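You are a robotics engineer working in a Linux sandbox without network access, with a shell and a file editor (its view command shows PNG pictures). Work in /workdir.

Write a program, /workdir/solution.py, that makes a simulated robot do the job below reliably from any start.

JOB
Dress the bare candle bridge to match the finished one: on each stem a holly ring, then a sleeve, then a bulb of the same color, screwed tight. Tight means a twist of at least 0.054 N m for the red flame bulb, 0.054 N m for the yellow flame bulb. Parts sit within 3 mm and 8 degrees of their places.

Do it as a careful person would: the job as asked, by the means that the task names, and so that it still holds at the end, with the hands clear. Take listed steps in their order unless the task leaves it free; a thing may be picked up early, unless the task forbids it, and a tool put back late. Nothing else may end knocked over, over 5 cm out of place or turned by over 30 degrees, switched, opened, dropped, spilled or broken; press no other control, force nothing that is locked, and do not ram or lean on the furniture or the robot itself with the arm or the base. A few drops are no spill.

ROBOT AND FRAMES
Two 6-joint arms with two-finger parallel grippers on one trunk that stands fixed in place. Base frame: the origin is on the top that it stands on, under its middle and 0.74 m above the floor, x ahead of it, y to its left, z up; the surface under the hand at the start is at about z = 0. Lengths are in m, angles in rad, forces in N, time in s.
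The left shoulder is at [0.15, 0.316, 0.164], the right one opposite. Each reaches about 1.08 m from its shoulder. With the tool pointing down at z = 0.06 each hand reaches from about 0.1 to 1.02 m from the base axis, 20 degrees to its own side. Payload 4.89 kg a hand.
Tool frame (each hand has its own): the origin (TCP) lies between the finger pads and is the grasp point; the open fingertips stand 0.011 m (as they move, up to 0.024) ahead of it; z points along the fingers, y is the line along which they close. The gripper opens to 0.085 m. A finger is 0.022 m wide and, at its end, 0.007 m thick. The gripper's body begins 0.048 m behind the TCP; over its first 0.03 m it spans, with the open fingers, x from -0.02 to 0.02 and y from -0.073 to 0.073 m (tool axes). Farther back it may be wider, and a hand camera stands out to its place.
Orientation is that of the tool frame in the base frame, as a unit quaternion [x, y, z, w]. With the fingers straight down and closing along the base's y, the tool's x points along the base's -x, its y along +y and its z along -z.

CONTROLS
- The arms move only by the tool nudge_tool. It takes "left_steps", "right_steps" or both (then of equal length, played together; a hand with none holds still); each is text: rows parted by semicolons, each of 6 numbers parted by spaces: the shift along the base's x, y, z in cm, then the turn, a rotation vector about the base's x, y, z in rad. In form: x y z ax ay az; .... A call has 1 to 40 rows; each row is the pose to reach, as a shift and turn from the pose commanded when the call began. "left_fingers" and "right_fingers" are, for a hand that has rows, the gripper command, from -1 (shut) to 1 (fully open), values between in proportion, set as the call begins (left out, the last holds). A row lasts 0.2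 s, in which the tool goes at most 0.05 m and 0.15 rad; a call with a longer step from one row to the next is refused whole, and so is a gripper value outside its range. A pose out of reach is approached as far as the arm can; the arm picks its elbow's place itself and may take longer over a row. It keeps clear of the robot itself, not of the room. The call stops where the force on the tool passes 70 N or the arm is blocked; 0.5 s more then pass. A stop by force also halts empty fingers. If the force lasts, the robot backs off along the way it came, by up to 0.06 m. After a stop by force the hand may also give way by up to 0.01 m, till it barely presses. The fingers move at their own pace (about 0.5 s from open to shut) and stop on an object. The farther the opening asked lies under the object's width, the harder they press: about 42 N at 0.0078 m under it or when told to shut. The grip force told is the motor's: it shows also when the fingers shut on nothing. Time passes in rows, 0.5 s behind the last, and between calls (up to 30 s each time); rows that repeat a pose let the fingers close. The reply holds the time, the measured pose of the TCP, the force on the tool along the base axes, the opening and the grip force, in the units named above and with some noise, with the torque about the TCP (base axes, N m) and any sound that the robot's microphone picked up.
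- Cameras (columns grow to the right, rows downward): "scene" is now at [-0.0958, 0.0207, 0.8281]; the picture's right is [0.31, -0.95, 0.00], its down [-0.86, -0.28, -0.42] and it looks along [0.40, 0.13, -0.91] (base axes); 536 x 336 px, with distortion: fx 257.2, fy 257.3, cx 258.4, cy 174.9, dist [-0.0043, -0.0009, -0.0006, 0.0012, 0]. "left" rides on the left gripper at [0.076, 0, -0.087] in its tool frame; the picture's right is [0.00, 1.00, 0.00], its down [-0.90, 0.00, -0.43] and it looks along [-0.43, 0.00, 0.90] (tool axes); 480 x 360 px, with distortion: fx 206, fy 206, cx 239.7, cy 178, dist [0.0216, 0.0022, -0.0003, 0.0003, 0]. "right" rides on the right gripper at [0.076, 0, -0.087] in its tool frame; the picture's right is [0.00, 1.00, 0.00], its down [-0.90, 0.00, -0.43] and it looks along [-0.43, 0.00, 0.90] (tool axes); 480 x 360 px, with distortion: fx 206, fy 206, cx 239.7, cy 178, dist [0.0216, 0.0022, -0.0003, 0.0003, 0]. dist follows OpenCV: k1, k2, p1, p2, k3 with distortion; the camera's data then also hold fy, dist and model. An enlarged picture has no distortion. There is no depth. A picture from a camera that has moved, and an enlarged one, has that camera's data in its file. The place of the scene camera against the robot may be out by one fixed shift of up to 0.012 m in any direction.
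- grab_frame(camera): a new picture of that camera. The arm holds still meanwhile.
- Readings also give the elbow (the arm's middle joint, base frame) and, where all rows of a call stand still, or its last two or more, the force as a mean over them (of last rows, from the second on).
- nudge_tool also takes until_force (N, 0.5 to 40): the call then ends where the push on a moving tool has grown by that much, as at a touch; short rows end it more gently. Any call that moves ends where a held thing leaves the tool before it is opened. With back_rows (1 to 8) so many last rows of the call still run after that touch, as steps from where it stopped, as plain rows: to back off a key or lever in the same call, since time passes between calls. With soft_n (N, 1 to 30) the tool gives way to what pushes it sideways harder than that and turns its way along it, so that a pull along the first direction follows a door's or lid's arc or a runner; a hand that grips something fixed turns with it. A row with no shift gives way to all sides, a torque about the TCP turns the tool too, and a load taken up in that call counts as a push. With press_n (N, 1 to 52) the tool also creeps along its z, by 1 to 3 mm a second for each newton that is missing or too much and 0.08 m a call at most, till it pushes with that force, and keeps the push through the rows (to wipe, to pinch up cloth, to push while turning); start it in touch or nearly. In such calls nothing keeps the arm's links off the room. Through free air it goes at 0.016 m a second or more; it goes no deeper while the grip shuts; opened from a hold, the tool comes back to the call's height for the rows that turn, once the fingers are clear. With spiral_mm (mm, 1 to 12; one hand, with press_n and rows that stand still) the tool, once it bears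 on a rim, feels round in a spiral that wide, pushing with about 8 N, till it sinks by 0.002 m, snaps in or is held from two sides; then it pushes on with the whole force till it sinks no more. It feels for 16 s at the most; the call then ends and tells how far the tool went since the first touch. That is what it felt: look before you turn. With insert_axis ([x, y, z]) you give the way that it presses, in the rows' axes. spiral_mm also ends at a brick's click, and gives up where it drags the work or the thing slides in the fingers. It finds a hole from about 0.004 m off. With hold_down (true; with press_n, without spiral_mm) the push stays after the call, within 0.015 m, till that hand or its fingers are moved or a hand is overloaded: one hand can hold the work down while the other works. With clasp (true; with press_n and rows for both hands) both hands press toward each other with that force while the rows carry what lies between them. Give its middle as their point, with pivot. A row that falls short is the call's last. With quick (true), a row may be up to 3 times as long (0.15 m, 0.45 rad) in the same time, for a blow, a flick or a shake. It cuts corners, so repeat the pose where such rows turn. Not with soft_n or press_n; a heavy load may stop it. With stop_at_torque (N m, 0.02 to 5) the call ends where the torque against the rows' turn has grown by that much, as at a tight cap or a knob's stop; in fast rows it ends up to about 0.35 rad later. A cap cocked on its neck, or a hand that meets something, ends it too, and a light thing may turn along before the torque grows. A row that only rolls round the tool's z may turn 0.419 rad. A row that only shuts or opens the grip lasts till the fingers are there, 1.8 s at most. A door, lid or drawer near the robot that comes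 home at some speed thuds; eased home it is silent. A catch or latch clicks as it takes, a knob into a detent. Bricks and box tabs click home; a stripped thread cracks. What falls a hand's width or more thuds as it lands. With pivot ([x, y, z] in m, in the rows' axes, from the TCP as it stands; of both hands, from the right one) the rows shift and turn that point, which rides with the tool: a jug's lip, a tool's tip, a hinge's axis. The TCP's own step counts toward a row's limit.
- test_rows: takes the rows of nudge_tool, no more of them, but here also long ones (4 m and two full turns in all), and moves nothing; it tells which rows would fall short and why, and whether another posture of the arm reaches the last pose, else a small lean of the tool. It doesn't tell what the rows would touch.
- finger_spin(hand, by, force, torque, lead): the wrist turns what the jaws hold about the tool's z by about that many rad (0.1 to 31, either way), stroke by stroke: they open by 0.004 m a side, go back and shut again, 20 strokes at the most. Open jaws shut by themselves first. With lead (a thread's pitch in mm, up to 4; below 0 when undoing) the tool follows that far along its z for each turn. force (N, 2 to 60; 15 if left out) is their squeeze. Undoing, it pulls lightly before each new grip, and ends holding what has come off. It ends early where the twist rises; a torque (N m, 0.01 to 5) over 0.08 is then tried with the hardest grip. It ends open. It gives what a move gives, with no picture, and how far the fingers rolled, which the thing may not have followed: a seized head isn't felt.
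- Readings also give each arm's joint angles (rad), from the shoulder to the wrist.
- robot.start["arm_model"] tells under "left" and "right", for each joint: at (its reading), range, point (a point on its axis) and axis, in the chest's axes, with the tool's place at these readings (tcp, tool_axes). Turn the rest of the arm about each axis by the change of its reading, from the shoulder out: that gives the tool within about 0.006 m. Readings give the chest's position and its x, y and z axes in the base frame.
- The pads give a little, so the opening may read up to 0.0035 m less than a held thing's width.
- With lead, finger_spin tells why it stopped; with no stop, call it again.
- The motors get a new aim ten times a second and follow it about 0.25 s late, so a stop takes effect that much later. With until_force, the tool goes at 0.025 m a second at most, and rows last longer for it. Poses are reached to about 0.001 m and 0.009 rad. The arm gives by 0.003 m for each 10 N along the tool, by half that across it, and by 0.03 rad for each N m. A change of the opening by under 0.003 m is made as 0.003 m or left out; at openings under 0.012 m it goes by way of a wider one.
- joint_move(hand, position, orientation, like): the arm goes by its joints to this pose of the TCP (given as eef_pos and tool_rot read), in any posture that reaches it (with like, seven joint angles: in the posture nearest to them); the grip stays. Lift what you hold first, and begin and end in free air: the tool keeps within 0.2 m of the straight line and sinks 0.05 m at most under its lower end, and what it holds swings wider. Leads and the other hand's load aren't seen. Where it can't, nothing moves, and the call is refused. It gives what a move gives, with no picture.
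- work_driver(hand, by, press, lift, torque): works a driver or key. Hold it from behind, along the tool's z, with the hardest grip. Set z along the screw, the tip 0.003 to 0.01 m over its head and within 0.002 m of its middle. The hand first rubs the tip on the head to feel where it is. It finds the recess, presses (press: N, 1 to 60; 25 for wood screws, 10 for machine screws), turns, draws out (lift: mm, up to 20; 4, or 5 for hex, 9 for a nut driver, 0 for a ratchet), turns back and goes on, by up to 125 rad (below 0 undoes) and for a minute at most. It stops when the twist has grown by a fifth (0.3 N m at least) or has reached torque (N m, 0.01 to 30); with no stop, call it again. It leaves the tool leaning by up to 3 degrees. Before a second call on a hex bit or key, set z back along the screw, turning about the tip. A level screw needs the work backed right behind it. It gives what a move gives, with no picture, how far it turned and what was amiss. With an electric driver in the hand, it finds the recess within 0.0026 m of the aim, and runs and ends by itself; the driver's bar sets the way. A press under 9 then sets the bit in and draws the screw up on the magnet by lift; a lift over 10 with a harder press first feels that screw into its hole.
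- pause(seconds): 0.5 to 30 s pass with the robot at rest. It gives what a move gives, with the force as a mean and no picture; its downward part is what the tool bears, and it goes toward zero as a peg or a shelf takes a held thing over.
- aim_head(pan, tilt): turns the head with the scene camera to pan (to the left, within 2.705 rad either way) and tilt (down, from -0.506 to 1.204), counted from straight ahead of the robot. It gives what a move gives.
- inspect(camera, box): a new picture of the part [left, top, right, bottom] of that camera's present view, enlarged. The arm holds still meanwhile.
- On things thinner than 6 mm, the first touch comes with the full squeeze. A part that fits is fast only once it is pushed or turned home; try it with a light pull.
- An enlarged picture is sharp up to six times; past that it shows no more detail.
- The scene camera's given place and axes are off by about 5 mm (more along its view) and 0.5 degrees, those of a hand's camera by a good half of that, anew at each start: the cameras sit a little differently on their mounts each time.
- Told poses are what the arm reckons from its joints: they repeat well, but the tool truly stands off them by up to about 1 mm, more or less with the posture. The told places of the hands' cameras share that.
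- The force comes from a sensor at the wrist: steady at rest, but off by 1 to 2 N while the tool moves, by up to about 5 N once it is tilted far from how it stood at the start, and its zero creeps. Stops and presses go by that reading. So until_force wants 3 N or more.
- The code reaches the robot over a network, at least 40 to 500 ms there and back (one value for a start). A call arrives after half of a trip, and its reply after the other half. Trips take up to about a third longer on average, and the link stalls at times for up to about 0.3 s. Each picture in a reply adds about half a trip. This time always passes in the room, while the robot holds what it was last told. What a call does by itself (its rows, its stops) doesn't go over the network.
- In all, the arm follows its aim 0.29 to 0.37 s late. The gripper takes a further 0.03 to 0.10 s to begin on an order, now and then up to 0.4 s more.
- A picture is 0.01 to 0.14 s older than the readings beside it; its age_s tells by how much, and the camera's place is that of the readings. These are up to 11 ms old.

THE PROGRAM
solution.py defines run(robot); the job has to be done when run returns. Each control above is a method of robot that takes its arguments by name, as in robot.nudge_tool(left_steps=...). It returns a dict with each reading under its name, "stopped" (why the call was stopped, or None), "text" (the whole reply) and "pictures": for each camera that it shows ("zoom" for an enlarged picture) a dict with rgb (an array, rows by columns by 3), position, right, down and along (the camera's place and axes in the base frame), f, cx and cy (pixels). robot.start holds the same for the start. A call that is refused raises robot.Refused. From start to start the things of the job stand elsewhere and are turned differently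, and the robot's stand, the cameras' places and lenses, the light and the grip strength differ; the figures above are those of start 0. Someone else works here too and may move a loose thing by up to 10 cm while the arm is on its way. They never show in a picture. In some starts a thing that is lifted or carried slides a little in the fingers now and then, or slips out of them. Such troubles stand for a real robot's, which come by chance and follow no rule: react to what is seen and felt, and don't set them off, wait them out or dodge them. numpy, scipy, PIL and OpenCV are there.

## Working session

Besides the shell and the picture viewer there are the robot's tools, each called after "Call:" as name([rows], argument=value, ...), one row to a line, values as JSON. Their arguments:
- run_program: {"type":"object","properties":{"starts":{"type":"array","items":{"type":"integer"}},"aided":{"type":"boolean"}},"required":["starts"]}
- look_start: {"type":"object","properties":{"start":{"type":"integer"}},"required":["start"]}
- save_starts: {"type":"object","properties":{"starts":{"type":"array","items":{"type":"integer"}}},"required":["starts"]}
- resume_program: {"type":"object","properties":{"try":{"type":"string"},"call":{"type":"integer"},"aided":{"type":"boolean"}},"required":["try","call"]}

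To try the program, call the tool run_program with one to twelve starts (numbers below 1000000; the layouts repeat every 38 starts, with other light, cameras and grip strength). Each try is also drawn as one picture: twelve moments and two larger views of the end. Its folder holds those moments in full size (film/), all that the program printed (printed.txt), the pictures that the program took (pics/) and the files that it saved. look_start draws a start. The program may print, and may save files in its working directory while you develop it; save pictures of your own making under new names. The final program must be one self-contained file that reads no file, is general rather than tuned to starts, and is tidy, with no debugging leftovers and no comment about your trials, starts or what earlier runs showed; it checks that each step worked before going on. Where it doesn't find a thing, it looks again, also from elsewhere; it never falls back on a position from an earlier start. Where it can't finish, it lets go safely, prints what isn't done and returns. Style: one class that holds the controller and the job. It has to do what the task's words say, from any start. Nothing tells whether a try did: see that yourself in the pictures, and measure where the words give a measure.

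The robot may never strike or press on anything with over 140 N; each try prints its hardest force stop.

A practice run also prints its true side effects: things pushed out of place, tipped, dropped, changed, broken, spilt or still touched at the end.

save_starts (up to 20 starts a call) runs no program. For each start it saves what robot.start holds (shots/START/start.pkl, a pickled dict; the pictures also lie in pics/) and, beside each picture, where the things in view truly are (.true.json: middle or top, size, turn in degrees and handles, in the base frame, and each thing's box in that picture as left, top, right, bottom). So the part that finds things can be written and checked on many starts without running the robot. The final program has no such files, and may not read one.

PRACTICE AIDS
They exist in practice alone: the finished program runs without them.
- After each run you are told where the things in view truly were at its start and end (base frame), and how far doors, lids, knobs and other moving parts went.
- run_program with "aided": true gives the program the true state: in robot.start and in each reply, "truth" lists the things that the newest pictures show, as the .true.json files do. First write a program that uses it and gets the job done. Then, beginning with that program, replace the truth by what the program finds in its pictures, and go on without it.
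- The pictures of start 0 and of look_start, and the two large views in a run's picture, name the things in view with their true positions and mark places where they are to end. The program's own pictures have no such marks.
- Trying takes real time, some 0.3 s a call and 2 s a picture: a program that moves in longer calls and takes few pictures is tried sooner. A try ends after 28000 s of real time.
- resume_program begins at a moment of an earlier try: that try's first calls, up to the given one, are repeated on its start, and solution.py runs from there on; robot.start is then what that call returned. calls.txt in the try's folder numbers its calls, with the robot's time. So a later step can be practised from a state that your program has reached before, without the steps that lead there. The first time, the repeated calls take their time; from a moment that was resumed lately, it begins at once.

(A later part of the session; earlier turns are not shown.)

View /workdir/dev/m.png

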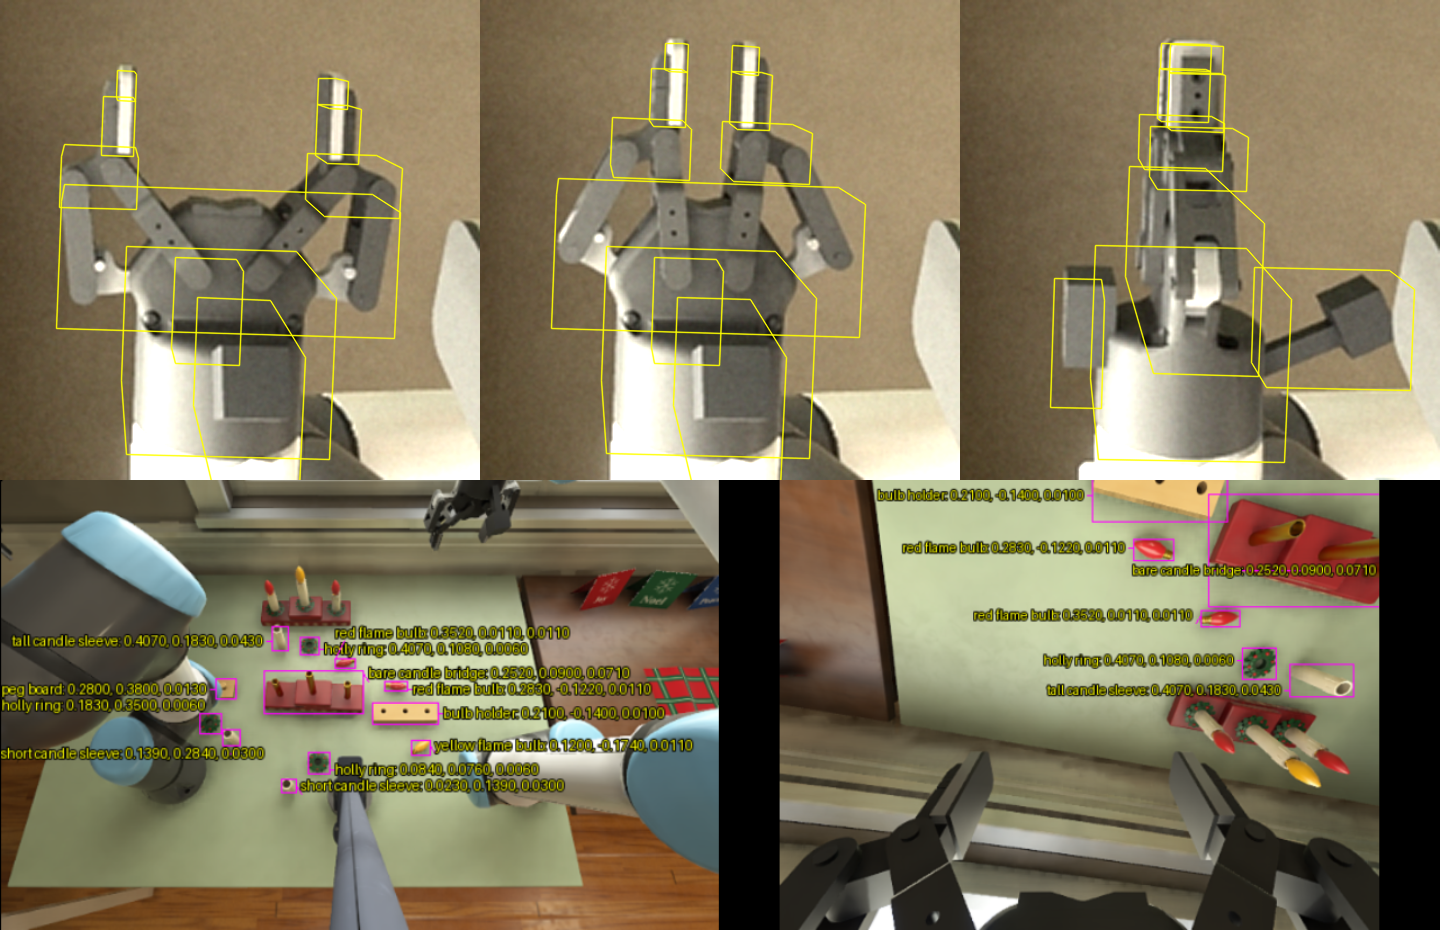

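```bash
cd /workdir; mkdir -p src; cat > src/p1_shapes.py <<'E'
"""Dress the bare candle bridge to match the finished one: rings, then sleeves, then bulbs."""
from types import SimpleNamespace as Rec

import cv2
import numpy as np
from scipy.optimize import least_squares
from scipy.spatial.transform import Rotation

# ---------------------------------------------------------------- shapes of the things (m)

UP = np.array([0.0, 0.0, 1.0])
BRIDGE_SIZE = (0.25, 0.072, 0.024)
STEP_SIZE = (0.08, 0.072, 0.045)
BOARD_SIZE = (0.16, 0.054, 0.02)
STEM_OFFSETS = (-0.085, 0.0, 0.085)
STEM_FEET = (0.024, 0.045, 0.024)
STEM_TOPS = (0.096, 0.142, 0.096)
STEM_RADIUS = 0.0084
SOCKET_EDGES = ((0.0069, 1), (0.0079, 0))
RING_RADIUS, RING_HEIGHT = 0.025, 0.012
BERRY_CIRCLE, BERRY_HEIGHT = 0.018, 0.013
SLEEVE_RADIUS, SLEEVE_BORE = 0.0116, 0.0088
SHORT, TALL = 0.06, 0.085
BULB_RADIUS, BULB_LENGTH, BULB_WAIST, THREAD_LENGTH = 0.011, 0.057, 0.029, 0.012
# Profiles are (height from the lower end, radius).
GLASS = ((0.012, 0.0072), (0.0235, 0.011), (0.034, 0.011), (0.046, 0.0073), (0.057, 0.002))
THREAD = ((0.0, 0.0042), (0.002, 0.0057), (0.012, 0.0057))


def unit(v):
    return v / (np.linalg.norm(v, axis=-1, keepdims=True) + 1e-12)


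def dot(a, b):
    return np.sum(a * b, axis=-1)


def level(angle):
    """The horizontal unit vector(s) at this heading."""
    return np.stack([np.cos(angle), np.sin(angle), np.zeros_like(angle)], -1)


def heading(v):
    return float(np.arctan2(v[1], v[0]))


def turn(vector):
    return Rotation.from_rotvec(vector).as_matrix()


def turn_between(a, b):
    """The smallest rotation that takes the unit vector a to b."""
    axis = np.cross(a, b)
    return turn(unit(axis) * np.arctan2(np.linalg.norm(axis), a @ b))


def tool_down(yaw, lean=0.0):
    """Tool axes with the camera behind the heading yaw and the fingers leaning toward it."""
    return turn(yaw * UP) @ turn([0, -lean, 0]) @ np.diag([-1.0, 1.0, -1.0])


def part(kind, foot, axis=UP, **more):
    """A ring, sleeve or bulb: foot is the middle of its lower end, axis points to its top."""
    length = {"ring": RING_HEIGHT, "sleeve": TALL, "bulb": BULB_LENGTH}[kind]
    fields = {"length": length, "colour": None, "measured": False, **more}
    return Rec(kind=kind, foot=np.array(foot, float), axis=np.array(axis, float), **fields)


def fixture(kind, centre, yaw):
    """A board, or the bare or the finished bridge; centre is on the table."""
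    return Rec(kind=kind, foot=np.array([centre[0], centre[1], 0.0]), yaw=yaw)


def middle(thing):
    return thing.foot + thing.axis * thing.length / 2 if hasattr(thing, "axis") else thing.foot


def is_lying(thing):
    return abs(thing.axis[2]) < 0.7


def stem_top(bridge, index):
    return bridge.foot + STEM_OFFSETS[index] * level(bridge.yaw) + STEM_TOPS[index] * UP


def cross_axes(axis):
    """A frame whose third column is the given axis."""
    first = unit(np.cross([0, 1.0, 0] if abs(axis[1]) < 0.9 else [1.0, 0, 0], axis))
    return np.column_stack([first, np.cross(axis, first), axis])


def balls(centres, radius):
    centres = np.atleast_2d(centres)
    return np.column_stack([centres, np.broadcast_to(radius, len(centres))])


def rod_balls(start, end, radius, spacing=0.008):
    count = int(np.linalg.norm(np.subtract(end, start)) / spacing) + 2
    return balls(np.linspace(start, end, count), radius)


def slab_balls(thing, size, radius=0.005):
    """Balls that cover the top of a box standing on the table."""
    spans = [np.linspace(-1, 1, int(s / 0.011) + 1) * (s / 2 - 0.003) for s in size[:2]]
    along, across = (g.reshape(-1, 1) for g in np.meshgrid(*spans))
    top = thing.foot + (size[2] - 0.003) * UP
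    return balls(top + along * level(thing.yaw) + across * level(thing.yaw + np.pi / 2), radius)


def thing_balls(thing):
    """A thing as rows of (x, y, z, radius), for clearance checks."""
    if thing.kind == "ring":
        circle = 0.018 * level(np.arange(14) * 2 * np.pi / 14) @ cross_axes(thing.axis).T
        return balls(middle(thing) + circle, 0.0075)
    if thing.kind == "sleeve":
        ends = [thing.foot + s * thing.axis for s in (0.008, thing.length - 0.008)]
        return rod_balls(*ends, 0.0125)
    if thing.kind == "bulb":
        heights = np.array([0.005, 0.014, 0.024, 0.034, 0.044, 0.052])[:, None]
        return balls(thing.foot + heights * thing.axis, [0.006, 0.008, 0.011, 0.011, 0.008, 0.005])
    if thing.kind == "board":
        pegs = [thing.foot + s * level(thing.yaw) + 0.019 * UP for s in (-0.053, 0, 0.053)]
        return np.vstack([slab_balls(thing, BOARD_SIZE), balls(pegs, 0.008)])
    radius, extra = (0.0125, 0.036) if thing.kind == "finished" else (STEM_RADIUS + 0.0005, -0.006)
    tops = [stem_top(thing, i) + extra * UP for i in range(3)]
    stems = [rod_balls([*top[:2], foot], top, radius) for top, foot in zip(tops, STEM_FEET)]
    return np.vstack([slab_balls(thing, BRIDGE_SIZE), slab_balls(thing, STEP_SIZE), *stems])


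def moved(thing, shift, axes):
    """A copy of a part, turned by axes and then shifted."""
    return Rec(**{**vars(thing), "foot": shift + axes @ thing.foot, "axis": axes @ thing.axis})


E
cat > src/p2_arm.py <<'E'
# ---------------------------------------------------------------- the arms

HANDS = ("left", "right")
SIDE = {"left": 1.0, "right": -1.0}
SHOULDER = {"left": np.array([0.06, 0.42, 0.164]), "right": np.array([0.06, -0.42, 0.164])}
UPPER_ARM, FOREARM, WRIST_OFFSET, WRIST_LINK, TOOL_LENGTH = 0.425, 0.392, 0.134, 0.1, 0.242
JOINT_LOW = np.array([-2.9, -1.55, 0.3, -1.05, 0.4, -2.9])
JOINT_HIGH = np.array([2.9, 1.85, 2.82, 4.6, 2.74, 2.9])
FULL_GAP = 0.085
CAMERA_PLACE = np.array([0.0763, 0.0, -0.0864])
CAMERA_AXES = np.array([[0, 1, 0], [-0.9028, 0, -0.43], [-0.43, 0, 0.9028]])
TRUNK = np.vstack([
    rod_balls([0, 0, 0.1], [-0.14, 0, 0.8], 0.024, 0.02),
    balls([-0.11, 0, 0.85], 0.1),
    balls(0.034 * level(np.arange(12) * np.pi / 6) + 0.03 * UP, 0.02),
    balls([0, 0, 0.06], 0.04),
    rod_balls([-0.11, 0.015, 0.094], [0.065, 0.015, 0.094], 0.014, 0.014),
    rod_balls([-0.11, -0.015, 0.094], [0.065, -0.015, 0.094], 0.014, 0.014),
])


def arm_plane(hand, first_joint):
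    """The direction in which an arm points, and the one toward its shoulder's side."""
    angle = -SIDE[hand] * first_joint
    return level(angle), SIDE[hand] * level(angle - np.pi / 2)


def inverse_kinematics(hand, place, axes):
    """Joint angles (nan where out of reach) for one tool pose or for an array of them."""
    side, z = SIDE[hand], axes[..., 2]
    wrist = place - TOOL_LENGTH * z - SHOULDER[hand]
    with np.errstate(invalid="ignore"):
        q1 = (-side * np.arctan2(wrist[..., 1], wrist[..., 0])
              - np.arcsin(WRIST_OFFSET / np.hypot(wrist[..., 0], wrist[..., 1])))
        ahead, across = arm_plane(hand, q1)
        link = side * unit(np.cross(across, z))
        wrist = wrist - WRIST_LINK * link
        out, up = dot(wrist, ahead), wrist[..., 2]
        q3 = np.arccos((out**2 + up**2 - UPPER_ARM**2 - FOREARM**2) / (2 * UPPER_ARM * FOREARM))
        q2 = np.arctan2(out, up) - np.arctan2(FOREARM * np.sin(q3), UPPER_ARM + FOREARM * np.cos(q3))
        q4 = q2 + q3 + np.pi / 2 - np.arctan2(dot(link, ahead), link[..., 2])
        q4 = (q4 + 1.335) % (2 * np.pi) - 1.335
        q5 = np.arccos(np.clip(dot(across, z), -1, 1))
        q6 = -side * np.arctan2(dot(np.cross(-link, axes[..., 0]), z), dot(-link, axes[..., 0]))
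    return np.stack([q1, q2, q3, q4, q5, q6], -1)


def forward_kinematics(hand, q):
    """The tool's pose, and the links as capsules (start, end, radius) from the base outward."""
    side, base = SIDE[hand], SHOULDER[hand]
    ahead, across = arm_plane(hand, q[..., 0])

    def pitched(angle):
        return np.sin(angle)[..., None] * ahead + np.cos(angle)[..., None] * UP

    elbow = base + UPPER_ARM * pitched(q[..., 1])
    forearm_end = elbow + FOREARM * pitched(q[..., 1] + q[..., 2])
    link = pitched(q[..., 1] + q[..., 2] - q[..., 3] + np.pi / 2)
    wrist = forearm_end + WRIST_OFFSET * across + WRIST_LINK * link
    z = np.cos(q[..., 4:5]) * across + side * np.sin(q[..., 4:5]) * np.cross(link, across)
    x = -np.cos(q[..., 5:6]) * link + side * np.sin(q[..., 5:6]) * np.cross(z, link)
    column = base + 0 * across
    links = [
        (column - 0.14 * UP, column + 0.02 * UP, 0.06),
        (column + 0.038 * across, column + 0.158 * across, 0.06),
        (column + 0.138 * across, elbow + 0.138 * across, 0.05),
        (elbow + 0.027 * across, elbow + 0.147 * across, 0.055),
        (elbow + 0.007 * across, forearm_end + 0.007 * across, 0.04),
        (forearm_end - 0.013 * across, forearm_end + 0.127 * across, 0.042),
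        (wrist - 0.12 * link, wrist, 0.042),
        (wrist - 0.02 * z, wrist + 0.09 * z, 0.042),
    ]
    return Rec(place=wrist + TOOL_LENGTH * z, axes=np.stack([x, np.cross(z, x), z], -1), links=links)


def fingertip(gap):
    """How far the fingertips stand ahead of the TCP at this opening."""
    return 0.024 - 0.0572 * (1 - np.sqrt(1 - ((gap / 2 - 0.005) / 0.0572) ** 2))


def gripper_boxes(gap):
    """The gripper as boxes in the tool frame: their middles and half sizes."""
    tip, half, width = fingertip(gap), gap / 2, 0.064 + 0.009 * gap / FULL_GAP
    spans = [((-0.02, 0.02), (-width, width), (-0.1, -0.046)),
             ((-0.038, 0.038), (-0.042, 0.042), (-0.145, -0.078)),
             ((0.062, 0.1), (-0.015, 0.015), (-0.12, -0.079)),
             ((0.036, 0.07), (-0.006, 0.006), (-0.125, -0.098)),
             ((-0.056, -0.036), (-0.016, 0.016), (-0.13, -0.082))]
    for s in (1, -1):
        spans += [((-0.011, 0.011), (s * half, s * (half + 0.008)), (tip - 0.012, tip)),
                  ((-0.011, 0.011), (s * half, s * (half + 0.014)), (tip - 0.038, tip - 0.012)),
                  ((-0.018, 0.018), (s * half, s * (half + 0.032)), (tip - 0.07, tip - 0.038))]
    spans = np.array(spans)
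    return spans.mean(-1), np.abs(np.diff(spans)[..., 0]) / 2


def arm_balls(hand, q):
    """A whole arm with its open gripper as balls."""
    arm = forward_kinematics(hand, q)
    hand_balls = balls([[0, 0, -0.09], [0, 0.04, -0.03], [0, -0.04, -0.03], [0.06, 0, -0.1]], 0.05)
    hand_balls[:, :3] = arm.place + hand_balls[:, :3] @ arm.axes.T
    return np.vstack([hand_balls] + [rod_balls(*link, spacing=0.04) for link in arm.links])


def links_to_balls(links, cloud):
    """For each pose, the least distance from the capsules to balls (shared or one set per pose)."""
    least = np.inf
    for start, end, radius in links:
        span, offset = (end - start)[:, None], cloud[..., :3] - start[:, None]
        t = np.clip(dot(offset, span) / dot(span, span), 0, 1)[..., None]
        distance = np.linalg.norm(offset - t * span, axis=-1) - cloud[..., 3] - radius
        least = np.minimum(least, distance.min(-1))
    return least


def hand_to_balls(arm, gap, cloud, load=None):
    """For each pose, the least distance (up to 0.06) from the gripper and its load to balls."""
    local = (cloud[..., :3] - arm.place[:, None]) @ arm.axes
    radii = np.broadcast_to(cloud[..., 3], local.shape[:2])
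    near = np.linalg.norm(local - [0, 0, -0.04], axis=-1) < radii + 0.18
    pose, local, radii = np.nonzero(near)[0], local[near][:, None], radii[near]
    middles, halves = gripper_boxes(gap)
    distance = np.linalg.norm(np.maximum(np.abs(local - middles) - halves, 0), axis=-1).min(-1)
    if load is not None:
        to_load = np.linalg.norm(local - load[:, :3], axis=-1) - load[:, 3]
        distance = np.minimum(distance, to_load.min(-1))
    least = np.full(len(arm.place), 0.06)
    np.minimum.at(least, pose, distance - radii)
    return least


def clearance(hand, q, gap, scene, load=None):
    """For each row of joint angles, the room that is left; below zero, the pose is ruled out.

    scene holds the things and the other arm as balls, and the x of the wall. The margins that the
    robot keeps from itself are taken off; the fingers may come close to the table.
    """
    room = np.full(len(q), -1.0)
    valid = np.all((q >= JOINT_LOW) & (q <= JOINT_HIGH), axis=-1)
    if not valid.any():
        return room
    arm = forward_kinematics(hand, q[valid])
    t = np.linspace(0, 1, 9)[:, None]
    inner = np.concatenate([
        np.concatenate([a[:, None] + t * (b - a)[:, None], np.full((len(a), 9, 1), r)], -1)
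        for a, b, r in arm.links[:3]], 1)
    middles, halves = (b[:5] for b in gripper_boxes(gap))
    centres = arm.place[:, None] + middles @ arm.axes.transpose(0, 2, 1)
    extents = halves @ np.abs(arm.axes).transpose(0, 2, 1)
    wrist_ends = np.stack([end for link in arm.links[4:] for end in link[:2]], 1)
    wrist = np.einsum("ij,ij->i", arm.links[7][0] - SHOULDER[hand], arm_plane(hand, q[valid, 0])[0])
    gaps = [
        links_to_balls(arm.links[5:], inner) - 0.034,
        hand_to_balls(arm, gap, inner, load) - 0.028,
        links_to_balls(arm.links[1:], scene.other_arm) - 0.045,
        hand_to_balls(arm, gap, scene.other_arm, load) - 0.04,
        links_to_balls(arm.links[1:], TRUNK) - 0.004,
        hand_to_balls(arm, gap, TRUNK, load) - 0.002,
        links_to_balls(arm.links[1:2] + arm.links[4:], scene.things[::2]) - 0.012,
        hand_to_balls(arm, gap, scene.things, load),
        (centres - extents)[..., 2].min(-1) - 0.002,
        wrist_ends[..., 2].min(-1) - 0.06,
        scene.wall - (centres + extents)[..., 0].max(-1),
        scene.wall - wrist_ends[..., 0].max(-1) - 0.045,
        wrist - 0.08,
    ]
    room[valid] = np.min(gaps, axis=0)
    return room


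E
cat > dev/truth.py <<'E'
import json,pickle,numpy as np
def truth_things(s,ns):
    T={}
    for c in ['scene','left','right']:
        for t in json.load(open(f'/workdir/shots/{s}/pics/000_{c}.true.json'))['things']: T[t['name'],tuple(t['centre'])]=t
    return [conv(t,ns) for t in T.values()]
def conv(t,ns):
    n=t['name']; c=np.array(t['centre']); yaw=np.radians(t['yaw']); lv=ns['level'](yaw)
    if 'bridge' in n: return ns['fixture']('finished' if 'fin' in n else 'bare',c,yaw)
    if 'board' in n or 'holder' in n: return ns['fixture']('board',c,yaw)
    kind='ring' if 'ring' in n else 'sleeve' if 'sleeve' in n else 'bulb'; L=t['size'][2]
    ax=ns['UP'] if t['tilt']<45 else -lv
    return ns['part'](kind,c-ax*L/2,ax,length=L,colour=n.split()[0] if kind=='bulb' else None)
E
cat > dev/t6.py <<'E'
import sys,time; sys.path.insert(0,'dev')
exec(open('src/p1_shapes.py').read()+open('src/p2_arm.py').read())
from truth import *
PARK=np.array([-2.8,-0.2,0.75,0.55,np.pi/2,0])
def best(hand,things,th,poses,gap):
    other='left' if hand=='right' else 'right'
    fin=[t for t in things if t.kind=='finished'][0]
    sc=Rec(things=np.vstack([thing_balls(t) for t in things if t is not th]),other_arm=arm_balls(other,PARK),wall=fin.foot[0]+0.13)
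    P=np.array([p for p,R in poses]); R=np.array([R for p,R in poses]); room=np.full(len(P),1.)
    for dz in(0,0.02,0.045,0.08,0.12):
        ok=room>0
        if ok.any(): room[ok]=np.minimum(room[ok],clearance(hand,inverse_kinematics(hand,P[ok]+dz*UP,R[ok]),gap,sc))
    return room.max()
t0=time.time()
for s in range(38):
    things=truth_things(s,globals()); out=[]
    for th in things:
        if not hasattr(th,'axis'): continue
        res={}
        if not is_lying(th):
            gap=0.062 if th.kind=='ring' else 0.036
            c=th.foot+(0.002 if th.kind=='ring' else th.length-0.02)*UP
            for lean in(0,0.35,-0.35):
                poses=[(c+(0.011*abs(np.sin(lean)))*UP-fingertip(gap)*tool_down(y,lean)[:,2],tool_down(y,lean)) for y in np.arange(24)*np.pi/12]
                res[lean]=[best(h,things,th,poses,gap) for h in HANDS]
                if max(res[lean])>0.006: break
        else:
            for lean in(0,0.4,-0.4):
                poses=[(middle(th)+0.015*UP,tool_down(heading(th.axis)+y,lean)) for y in(0,np.pi)]
                res[lean]=[best(h,things,th,poses,0.034) for h in HANDS]
                if max(res[lean])>0.006: break
        if len(res)>1: print(s,th.kind,is_lying(th),middle(th).round(3),{k:np.round(v,3).tolist() for k,v in res.items()})
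print(time.time()-t0)
E
python3 dev/t6.py
```

```text
0 ring False [0.183 0.35  0.006] {0: [-1.0, -0.014], 0.35: [-0.004, 0.015]}
0 sleeve False [0.139 0.284 0.03 ] {0: [-0.061, 0.002], 0.35: [0.012, 0.02]}
0 ring False [0.084 0.076 0.006] {0: [-0.002, -0.002], 0.35: [0.016, 0.016]}
2 ring False [0.358 0.325 0.006] {0: [0.004, 0.004], 0.35: [0.02, 0.02]}
2 bulb True [ 0.242 -0.266  0.011] {0: [-0.005, -0.013], 0.4: [-0.005, -1.0], -0.4: [-0.005, -0.005]}
4 ring False [0.191 0.36  0.006] {0: [-1.0, -0.01], 0.35: [-0.001, 0.02]}
6 bulb True [0.136 0.033 0.011] {0: [0.004, 0.004], 0.4: [0.019, -0.016]}
7 bulb True [ 0.149 -0.3    0.011] {0: [-0.021, -1.0], 0.4: [-0.01, -1.0], -0.4: [-0.01, -1.0]}
8 bulb True [ 0.276 -0.107  0.011] {0: [-0.005, -0.005], 0.4: [-0.005, -0.005], -0.4: [-0.005, -0.005]}
9 ring False [ 0.107 -0.041  0.006] {0: [-0.008, -0.008], 0.35: [0.02, 0.02]}
9 bulb True [ 0.391 -0.157  0.011] {0: [0.004, 0.004], 0.4: [0.004, 0.004], -0.4: [0.004, 0.004]}
9 bulb True [ 0.194 -0.066  0.011] {0: [0.002, 0.002], 0.4: [0.009, 0.009]}
12 bulb True [ 0.175 -0.366  0.011] {0: [-0.042, -1.0], 0.4: [-0.038, -1.0], -0.4: [-0.042, -1.0]}
14 sleeve False [ 0.095 -0.031  0.03 ] {0: [0.004, 0.004], 0.35: [0.013, 0.013]}
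18 bulb True [ 0.241 -0.115  0.011] {0: [-0.012, -0.012], 0.4: [-0.012, -0.012], -0.4: [-0.012, -0.012]}
19 ring False [0.307 0.458 0.006] {0: [-0.008, -1.0], 0.35: [0.02, 0.02]}
19 bulb True [0.164 0.003 0.011] {0: [-0.012, -0.012], 0.4: [-0.009, -0.009], -0.4: [-0.0, -0.0]}
21 bulb True [ 0.149 -0.291  0.011] {0: [-0.001, -1.0], 0.4: [0.02, 0.005]}
22 bulb True [ 0.278 -0.23   0.011] {0: [-0.001, -0.001], 0.4: [0.002, 0.002], -0.4: [0.002, 0.002]}
23 sleeve False [0.094 0.001 0.03 ] {0: [-0.005, -0.005], 0.35: [0.003, 0.003], -0.35: [0.003, 0.003]}
23 bulb True [ 0.202 -0.37   0.011] {0: [-0.007, -1.0], 0.4: [0.002, -1.0], -0.4: [0.002, -0.054]}
24 ring False [0.107 0.026 0.006] {0: [-0.009, -0.009], 0.35: [0.019, 0.019]}
25 ring False [0.108 0.034 0.006] {0: [-0.008, -0.008], 0.35: [0.02, 0.02]}
26 sleeve False [0.191 0.358 0.03 ] {0: [-0.085, -0.009], 0.35: [-0.002, 0.02]}
26 bulb True [ 0.124 -0.007  0.011] {0: [-0.016, -0.016], 0.4: [-0.001, -0.016], -0.4: [-0.001, -0.001]}
29 ring False [ 0.091 -0.054  0.006] {0: [-0.008, -0.008], 0.35: [0.02, 0.02]}
32 sleeve False [0.2   0.432 0.03 ] {0: [-1.0, -0.027], 0.35: [-0.002, 0.01]}
32 bulb True [ 0.148 -0.284  0.011] {0: [0.004, -1.0], 0.4: [0.02, 0.012]}
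35 bulb True [0.462 0.047 0.011] {0: [-0.004, -0.004], 0.4: [0.002, 0.002], -0.4: [0.002, 0.002]}
35 bulb True [ 0.223 -0.414  0.011] {0: [-0.0, -1.0], 0.4: [0.02, 0.015]}
37 bulb True [ 0.195 -0.33   0.011] {0: [0.001, -1.0], 0.4: [0.017, -0.017]}
11.916249752044678
```

```bash
cd /workdir; ls -la . src dev runs; cat src/p1_shapes.py
```

```text
.:
total 52
drwxr-xr-x  8 agent agent  4096 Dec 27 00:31 .
drwxr-xr-x 22 root  root   4096 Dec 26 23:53 ..
drwxr-xr-x  2 agent agent  4096 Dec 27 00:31 dev
drwxr-xr-x  2 agent agent  4096 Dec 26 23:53 pics
drwxr-xr-x  9 agent agent  4096 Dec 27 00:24 runs
drwxr-xr-x 40 agent agent  4096 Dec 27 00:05 shots
-rw-r--r--  1 agent agent 12508 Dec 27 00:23 solution.py
drwxr-xr-x  2 agent agent  4096 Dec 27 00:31 src
drwxr-xr-x  3 agent agent  4096 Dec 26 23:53 start0

dev:
total 8412
drwxr-xr-x 2 agent agent    4096 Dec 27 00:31 .
drwxr-xr-x 8 agent agent    4096 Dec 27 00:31 ..
-rw-r--r-- 1 agent agent    1712 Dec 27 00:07 e1.py
-rw-r--r-- 1 agent agent    2386 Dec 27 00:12 e2.py
-rw-r--r-- 1 agent agent    1176 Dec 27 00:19 e3.py
-rw-r--r-- 1 agent agent    1169 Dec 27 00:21 e4.py
-rw-r--r-- 1 agent agent    1409 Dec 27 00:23 e5.py
-rw-r--r-- 1 agent agent    1705 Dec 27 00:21 k0.py
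-rw-r--r-- 1 agent agent     653 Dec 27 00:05 lay.py
-rw-r--r-- 1 agent agent   43945 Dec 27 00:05 lay.txt
-rw-r--r-- 1 agent agent    1674 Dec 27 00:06 lib.py
-rw-r--r-- 1 agent agent 1619177 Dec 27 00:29 m.png
-rw-r--r-- 1 agent agent 3187261 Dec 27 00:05 m1.png
-rw-r--r-- 1 agent agent 3657925 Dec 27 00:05 m2.png
-rw-r--r-- 1 agent agent    2070 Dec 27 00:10 meas.py
-rw-r--r-- 1 agent agent     408 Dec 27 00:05 mont.py
-rw-r--r-- 1 agent agent    1208 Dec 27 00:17 t1.py
-rw-r--r-- 1 agent agent    2006 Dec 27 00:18 t2.py
-rw-r--r-- 1 agent agent    2364 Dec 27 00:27 t3.py
-rw-r--r-- 1 agent agent    1053 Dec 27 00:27 t4.py
-rw-r--r-- 1 agent agent    1465 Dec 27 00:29 t5.py
-rw-r--r-- 1 agent agent    1767 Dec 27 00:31 t6.py
-rw-r--r-- 1 agent agent     578 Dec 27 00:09 tile.py
-rw-r--r-- 1 agent agent     762 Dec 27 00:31 truth.py
-rw-r--r-- 1 agent agent    5968 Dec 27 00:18 v0.py
-rw-r--r-- 1 agent agent    1752 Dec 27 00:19 x0.py

runs:
total 36
drwxr-xr-x 9 agent agent 4096 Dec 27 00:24 .
drwxr-xr-x 8 agent agent 4096 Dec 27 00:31 ..
drwxr-xr-x 3 agent agent 4096 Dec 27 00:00 002_start1
drwxr-xr-x 4 agent agent 4096 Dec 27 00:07 004_start0
drwxr-xr-x 4 agent agent 4096 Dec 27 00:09 005_start0
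drwxr-xr-x 4 agent agent 4096 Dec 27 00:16 006_start0
drwxr-xr-x 4 agent agent 4096 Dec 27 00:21 007_start0
drwxr-xr-x 4 agent agent 4096 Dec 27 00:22 008_start0
drwxr-xr-x 4 agent agent 4096 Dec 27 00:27 009_start0

src:
total 28
drwxr-xr-x 2 agent agent 4096 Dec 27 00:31 .
drwxr-xr-x 8 agent agent 4096 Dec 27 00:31 ..
-rw-r--r-- 1 agent agent 5101 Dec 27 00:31 p1_shapes.py
-rw-r--r-- 1 agent agent 8374 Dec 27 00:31 p2_arm.py
"""Dress the bare candle bridge to match the finished one: rings, then sleeves, then bulbs."""
from types import SimpleNamespace as Rec

import cv2
import numpy as np
from scipy.optimize import least_squares
from scipy.spatial.transform import Rotation

# ---------------------------------------------------------------- shapes of the things (m)

UP = np.array([0.0, 0.0, 1.0])
BRIDGE_SIZE = (0.25, 0.072, 0.024)
STEP_SIZE = (0.08, 0.072, 0.045)
BOARD_SIZE = (0.16, 0.054, 0.02)
STEM_OFFSETS = (-0.085, 0.0, 0.085)
STEM_FEET = (0.024, 0.045, 0.024)
STEM_TOPS = (0.096, 0.142, 0.096)
STEM_RADIUS = 0.0084
SOCKET_EDGES = ((0.0069, 1), (0.0079, 0))
RING_RADIUS, RING_HEIGHT = 0.025, 0.012
BERRY_CIRCLE, BERRY_HEIGHT = 0.018, 0.013
SLEEVE_RADIUS, SLEEVE_BORE = 0.0116, 0.0088
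SHORT, TALL = 0.06, 0.085
BULB_RADIUS, BULB_LENGTH, BULB_WAIST, THREAD_LENGTH = 0.011, 0.057, 0.029, 0.012
# Profiles are (height from the lower end, radius).
GLASS = ((0.012, 0.0072), (0.0235, 0.011), (0.034, 0.011), (0.046, 0.0073), (0.057, 0.002))
THREAD = ((0.0, 0.0042), (0.002, 0.0057), (0.012, 0.0057))


def unit(v):
    return v / (np.linalg.norm(v, axis=-1, keepdims=True) + 1e-12)


def dot(a, b):
    return np.sum(a * b, axis=-1)


def level(angle):
    """The horizontal unit vector(s) at this heading."""
    return np.stack([np.cos(angle), np.sin(angle), np.zeros_like(angle)], -1)


def heading(v):
    return float(np.arctan2(v[1], v[0]))


def turn(vector):
    return Rotation.from_rotvec(vector).as_matrix()


def turn_between(a, b):
    """The smallest rotation that takes the unit vector a to b."""
    axis = np.cross(a, b)
    return turn(unit(axis) * np.arctan2(np.linalg.norm(axis), a @ b))


def tool_down(yaw, lean=0.0):
    """Tool axes with the camera behind the heading yaw and the fingers leaning toward it."""
    return turn(yaw * UP) @ turn([0, -lean, 0]) @ np.diag([-1.0, 1.0, -1.0])


def part(kind, foot, axis=UP, **more):
    """A ring, sleeve or bulb: foot is the middle of its lower end, axis points to its top."""
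    length = {"ring": RING_HEIGHT, "sleeve": TALL, "bulb": BULB_LENGTH}[kind]
    fields = {"length": length, "colour": None, "measured": False, **more}
    return Rec(kind=kind, foot=np.array(foot, float), axis=np.array(axis, float), **fields)


def fixture(kind, centre, yaw):
    """A board, or the bare or the finished bridge; centre is on the table."""
    return Rec(kind=kind, foot=np.array([centre[0], centre[1], 0.0]), yaw=yaw)


def middle(thing):
    return thing.foot + thing.axis * thing.length / 2 if hasattr(thing, "axis") else thing.foot


def is_lying(thing):
    return abs(thing.axis[2]) < 0.7


def stem_top(bridge, index):
    return bridge.foot + STEM_OFFSETS[index] * level(bridge.yaw) + STEM_TOPS[index] * UP


def cross_axes(axis):
    """A frame whose third column is the given axis."""
    first = unit(np.cross([0, 1.0, 0] if abs(axis[1]) < 0.9 else [1.0, 0, 0], axis))
    return np.column_stack([first, np.cross(axis, first), axis])


def balls(centres, radius):
    centres = np.atleast_2d(centres)
    return np.column_stack([centres, np.broadcast_to(radius, len(centres))])


def rod_balls(start, end, radius, spacing=0.008):
    count = int(np.linalg.norm(np.subtract(end, start)) / spacing) + 2
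    return balls(np.linspace(start, end, count), radius)


def slab_balls(thing, size, radius=0.005):
    """Balls that cover the top of a box standing on the table."""
    spans = [np.linspace(-1, 1, int(s / 0.011) + 1) * (s / 2 - 0.003) for s in size[:2]]
    along, across = (g.reshape(-1, 1) for g in np.meshgrid(*spans))
    top = thing.foot + (size[2] - 0.003) * UP
    return balls(top + along * level(thing.yaw) + across * level(thing.yaw + np.pi / 2), radius)


def thing_balls(thing):
    """A thing as rows of (x, y, z, radius), for clearance checks."""
    if thing.kind == "ring":
        circle = 0.018 * level(np.arange(14) * 2 * np.pi / 14) @ cross_axes(thing.axis).T
        return balls(middle(thing) + circle, 0.0075)
    if thing.kind == "sleeve":
        ends = [thing.foot + s * thing.axis for s in (0.008, thing.length - 0.008)]
        return rod_balls(*ends, 0.0125)
    if thing.kind == "bulb":
        heights = np.array([0.005, 0.014, 0.024, 0.034, 0.044, 0.052])[:, None]
        return balls(thing.foot + heights * thing.axis, [0.006, 0.008, 0.011, 0.011, 0.008, 0.005])
    if thing.kind == "board":
        pegs = [thing.foot + s * level(thing.yaw) + 0.019 * UP for s in (-0.053, 0, 0.053)]
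        return np.vstack([slab_balls(thing, BOARD_SIZE), balls(pegs, 0.008)])
    radius, extra = (0.0125, 0.036) if thing.kind == "finished" else (STEM_RADIUS + 0.0005, -0.006)
    tops = [stem_top(thing, i) + extra * UP for i in range(3)]
    stems = [rod_balls([*top[:2], foot], top, radius) for top, foot in zip(tops, STEM_FEET)]
    return np.vstack([slab_balls(thing, BRIDGE_SIZE), slab_balls(thing, STEP_SIZE), *stems])


def moved(thing, shift, axes):
    """A copy of a part, turned by axes and then shifted."""
    return Rec(**{**vars(thing), "foot": shift + axes @ thing.foot, "axis": axes @ thing.axis})
```

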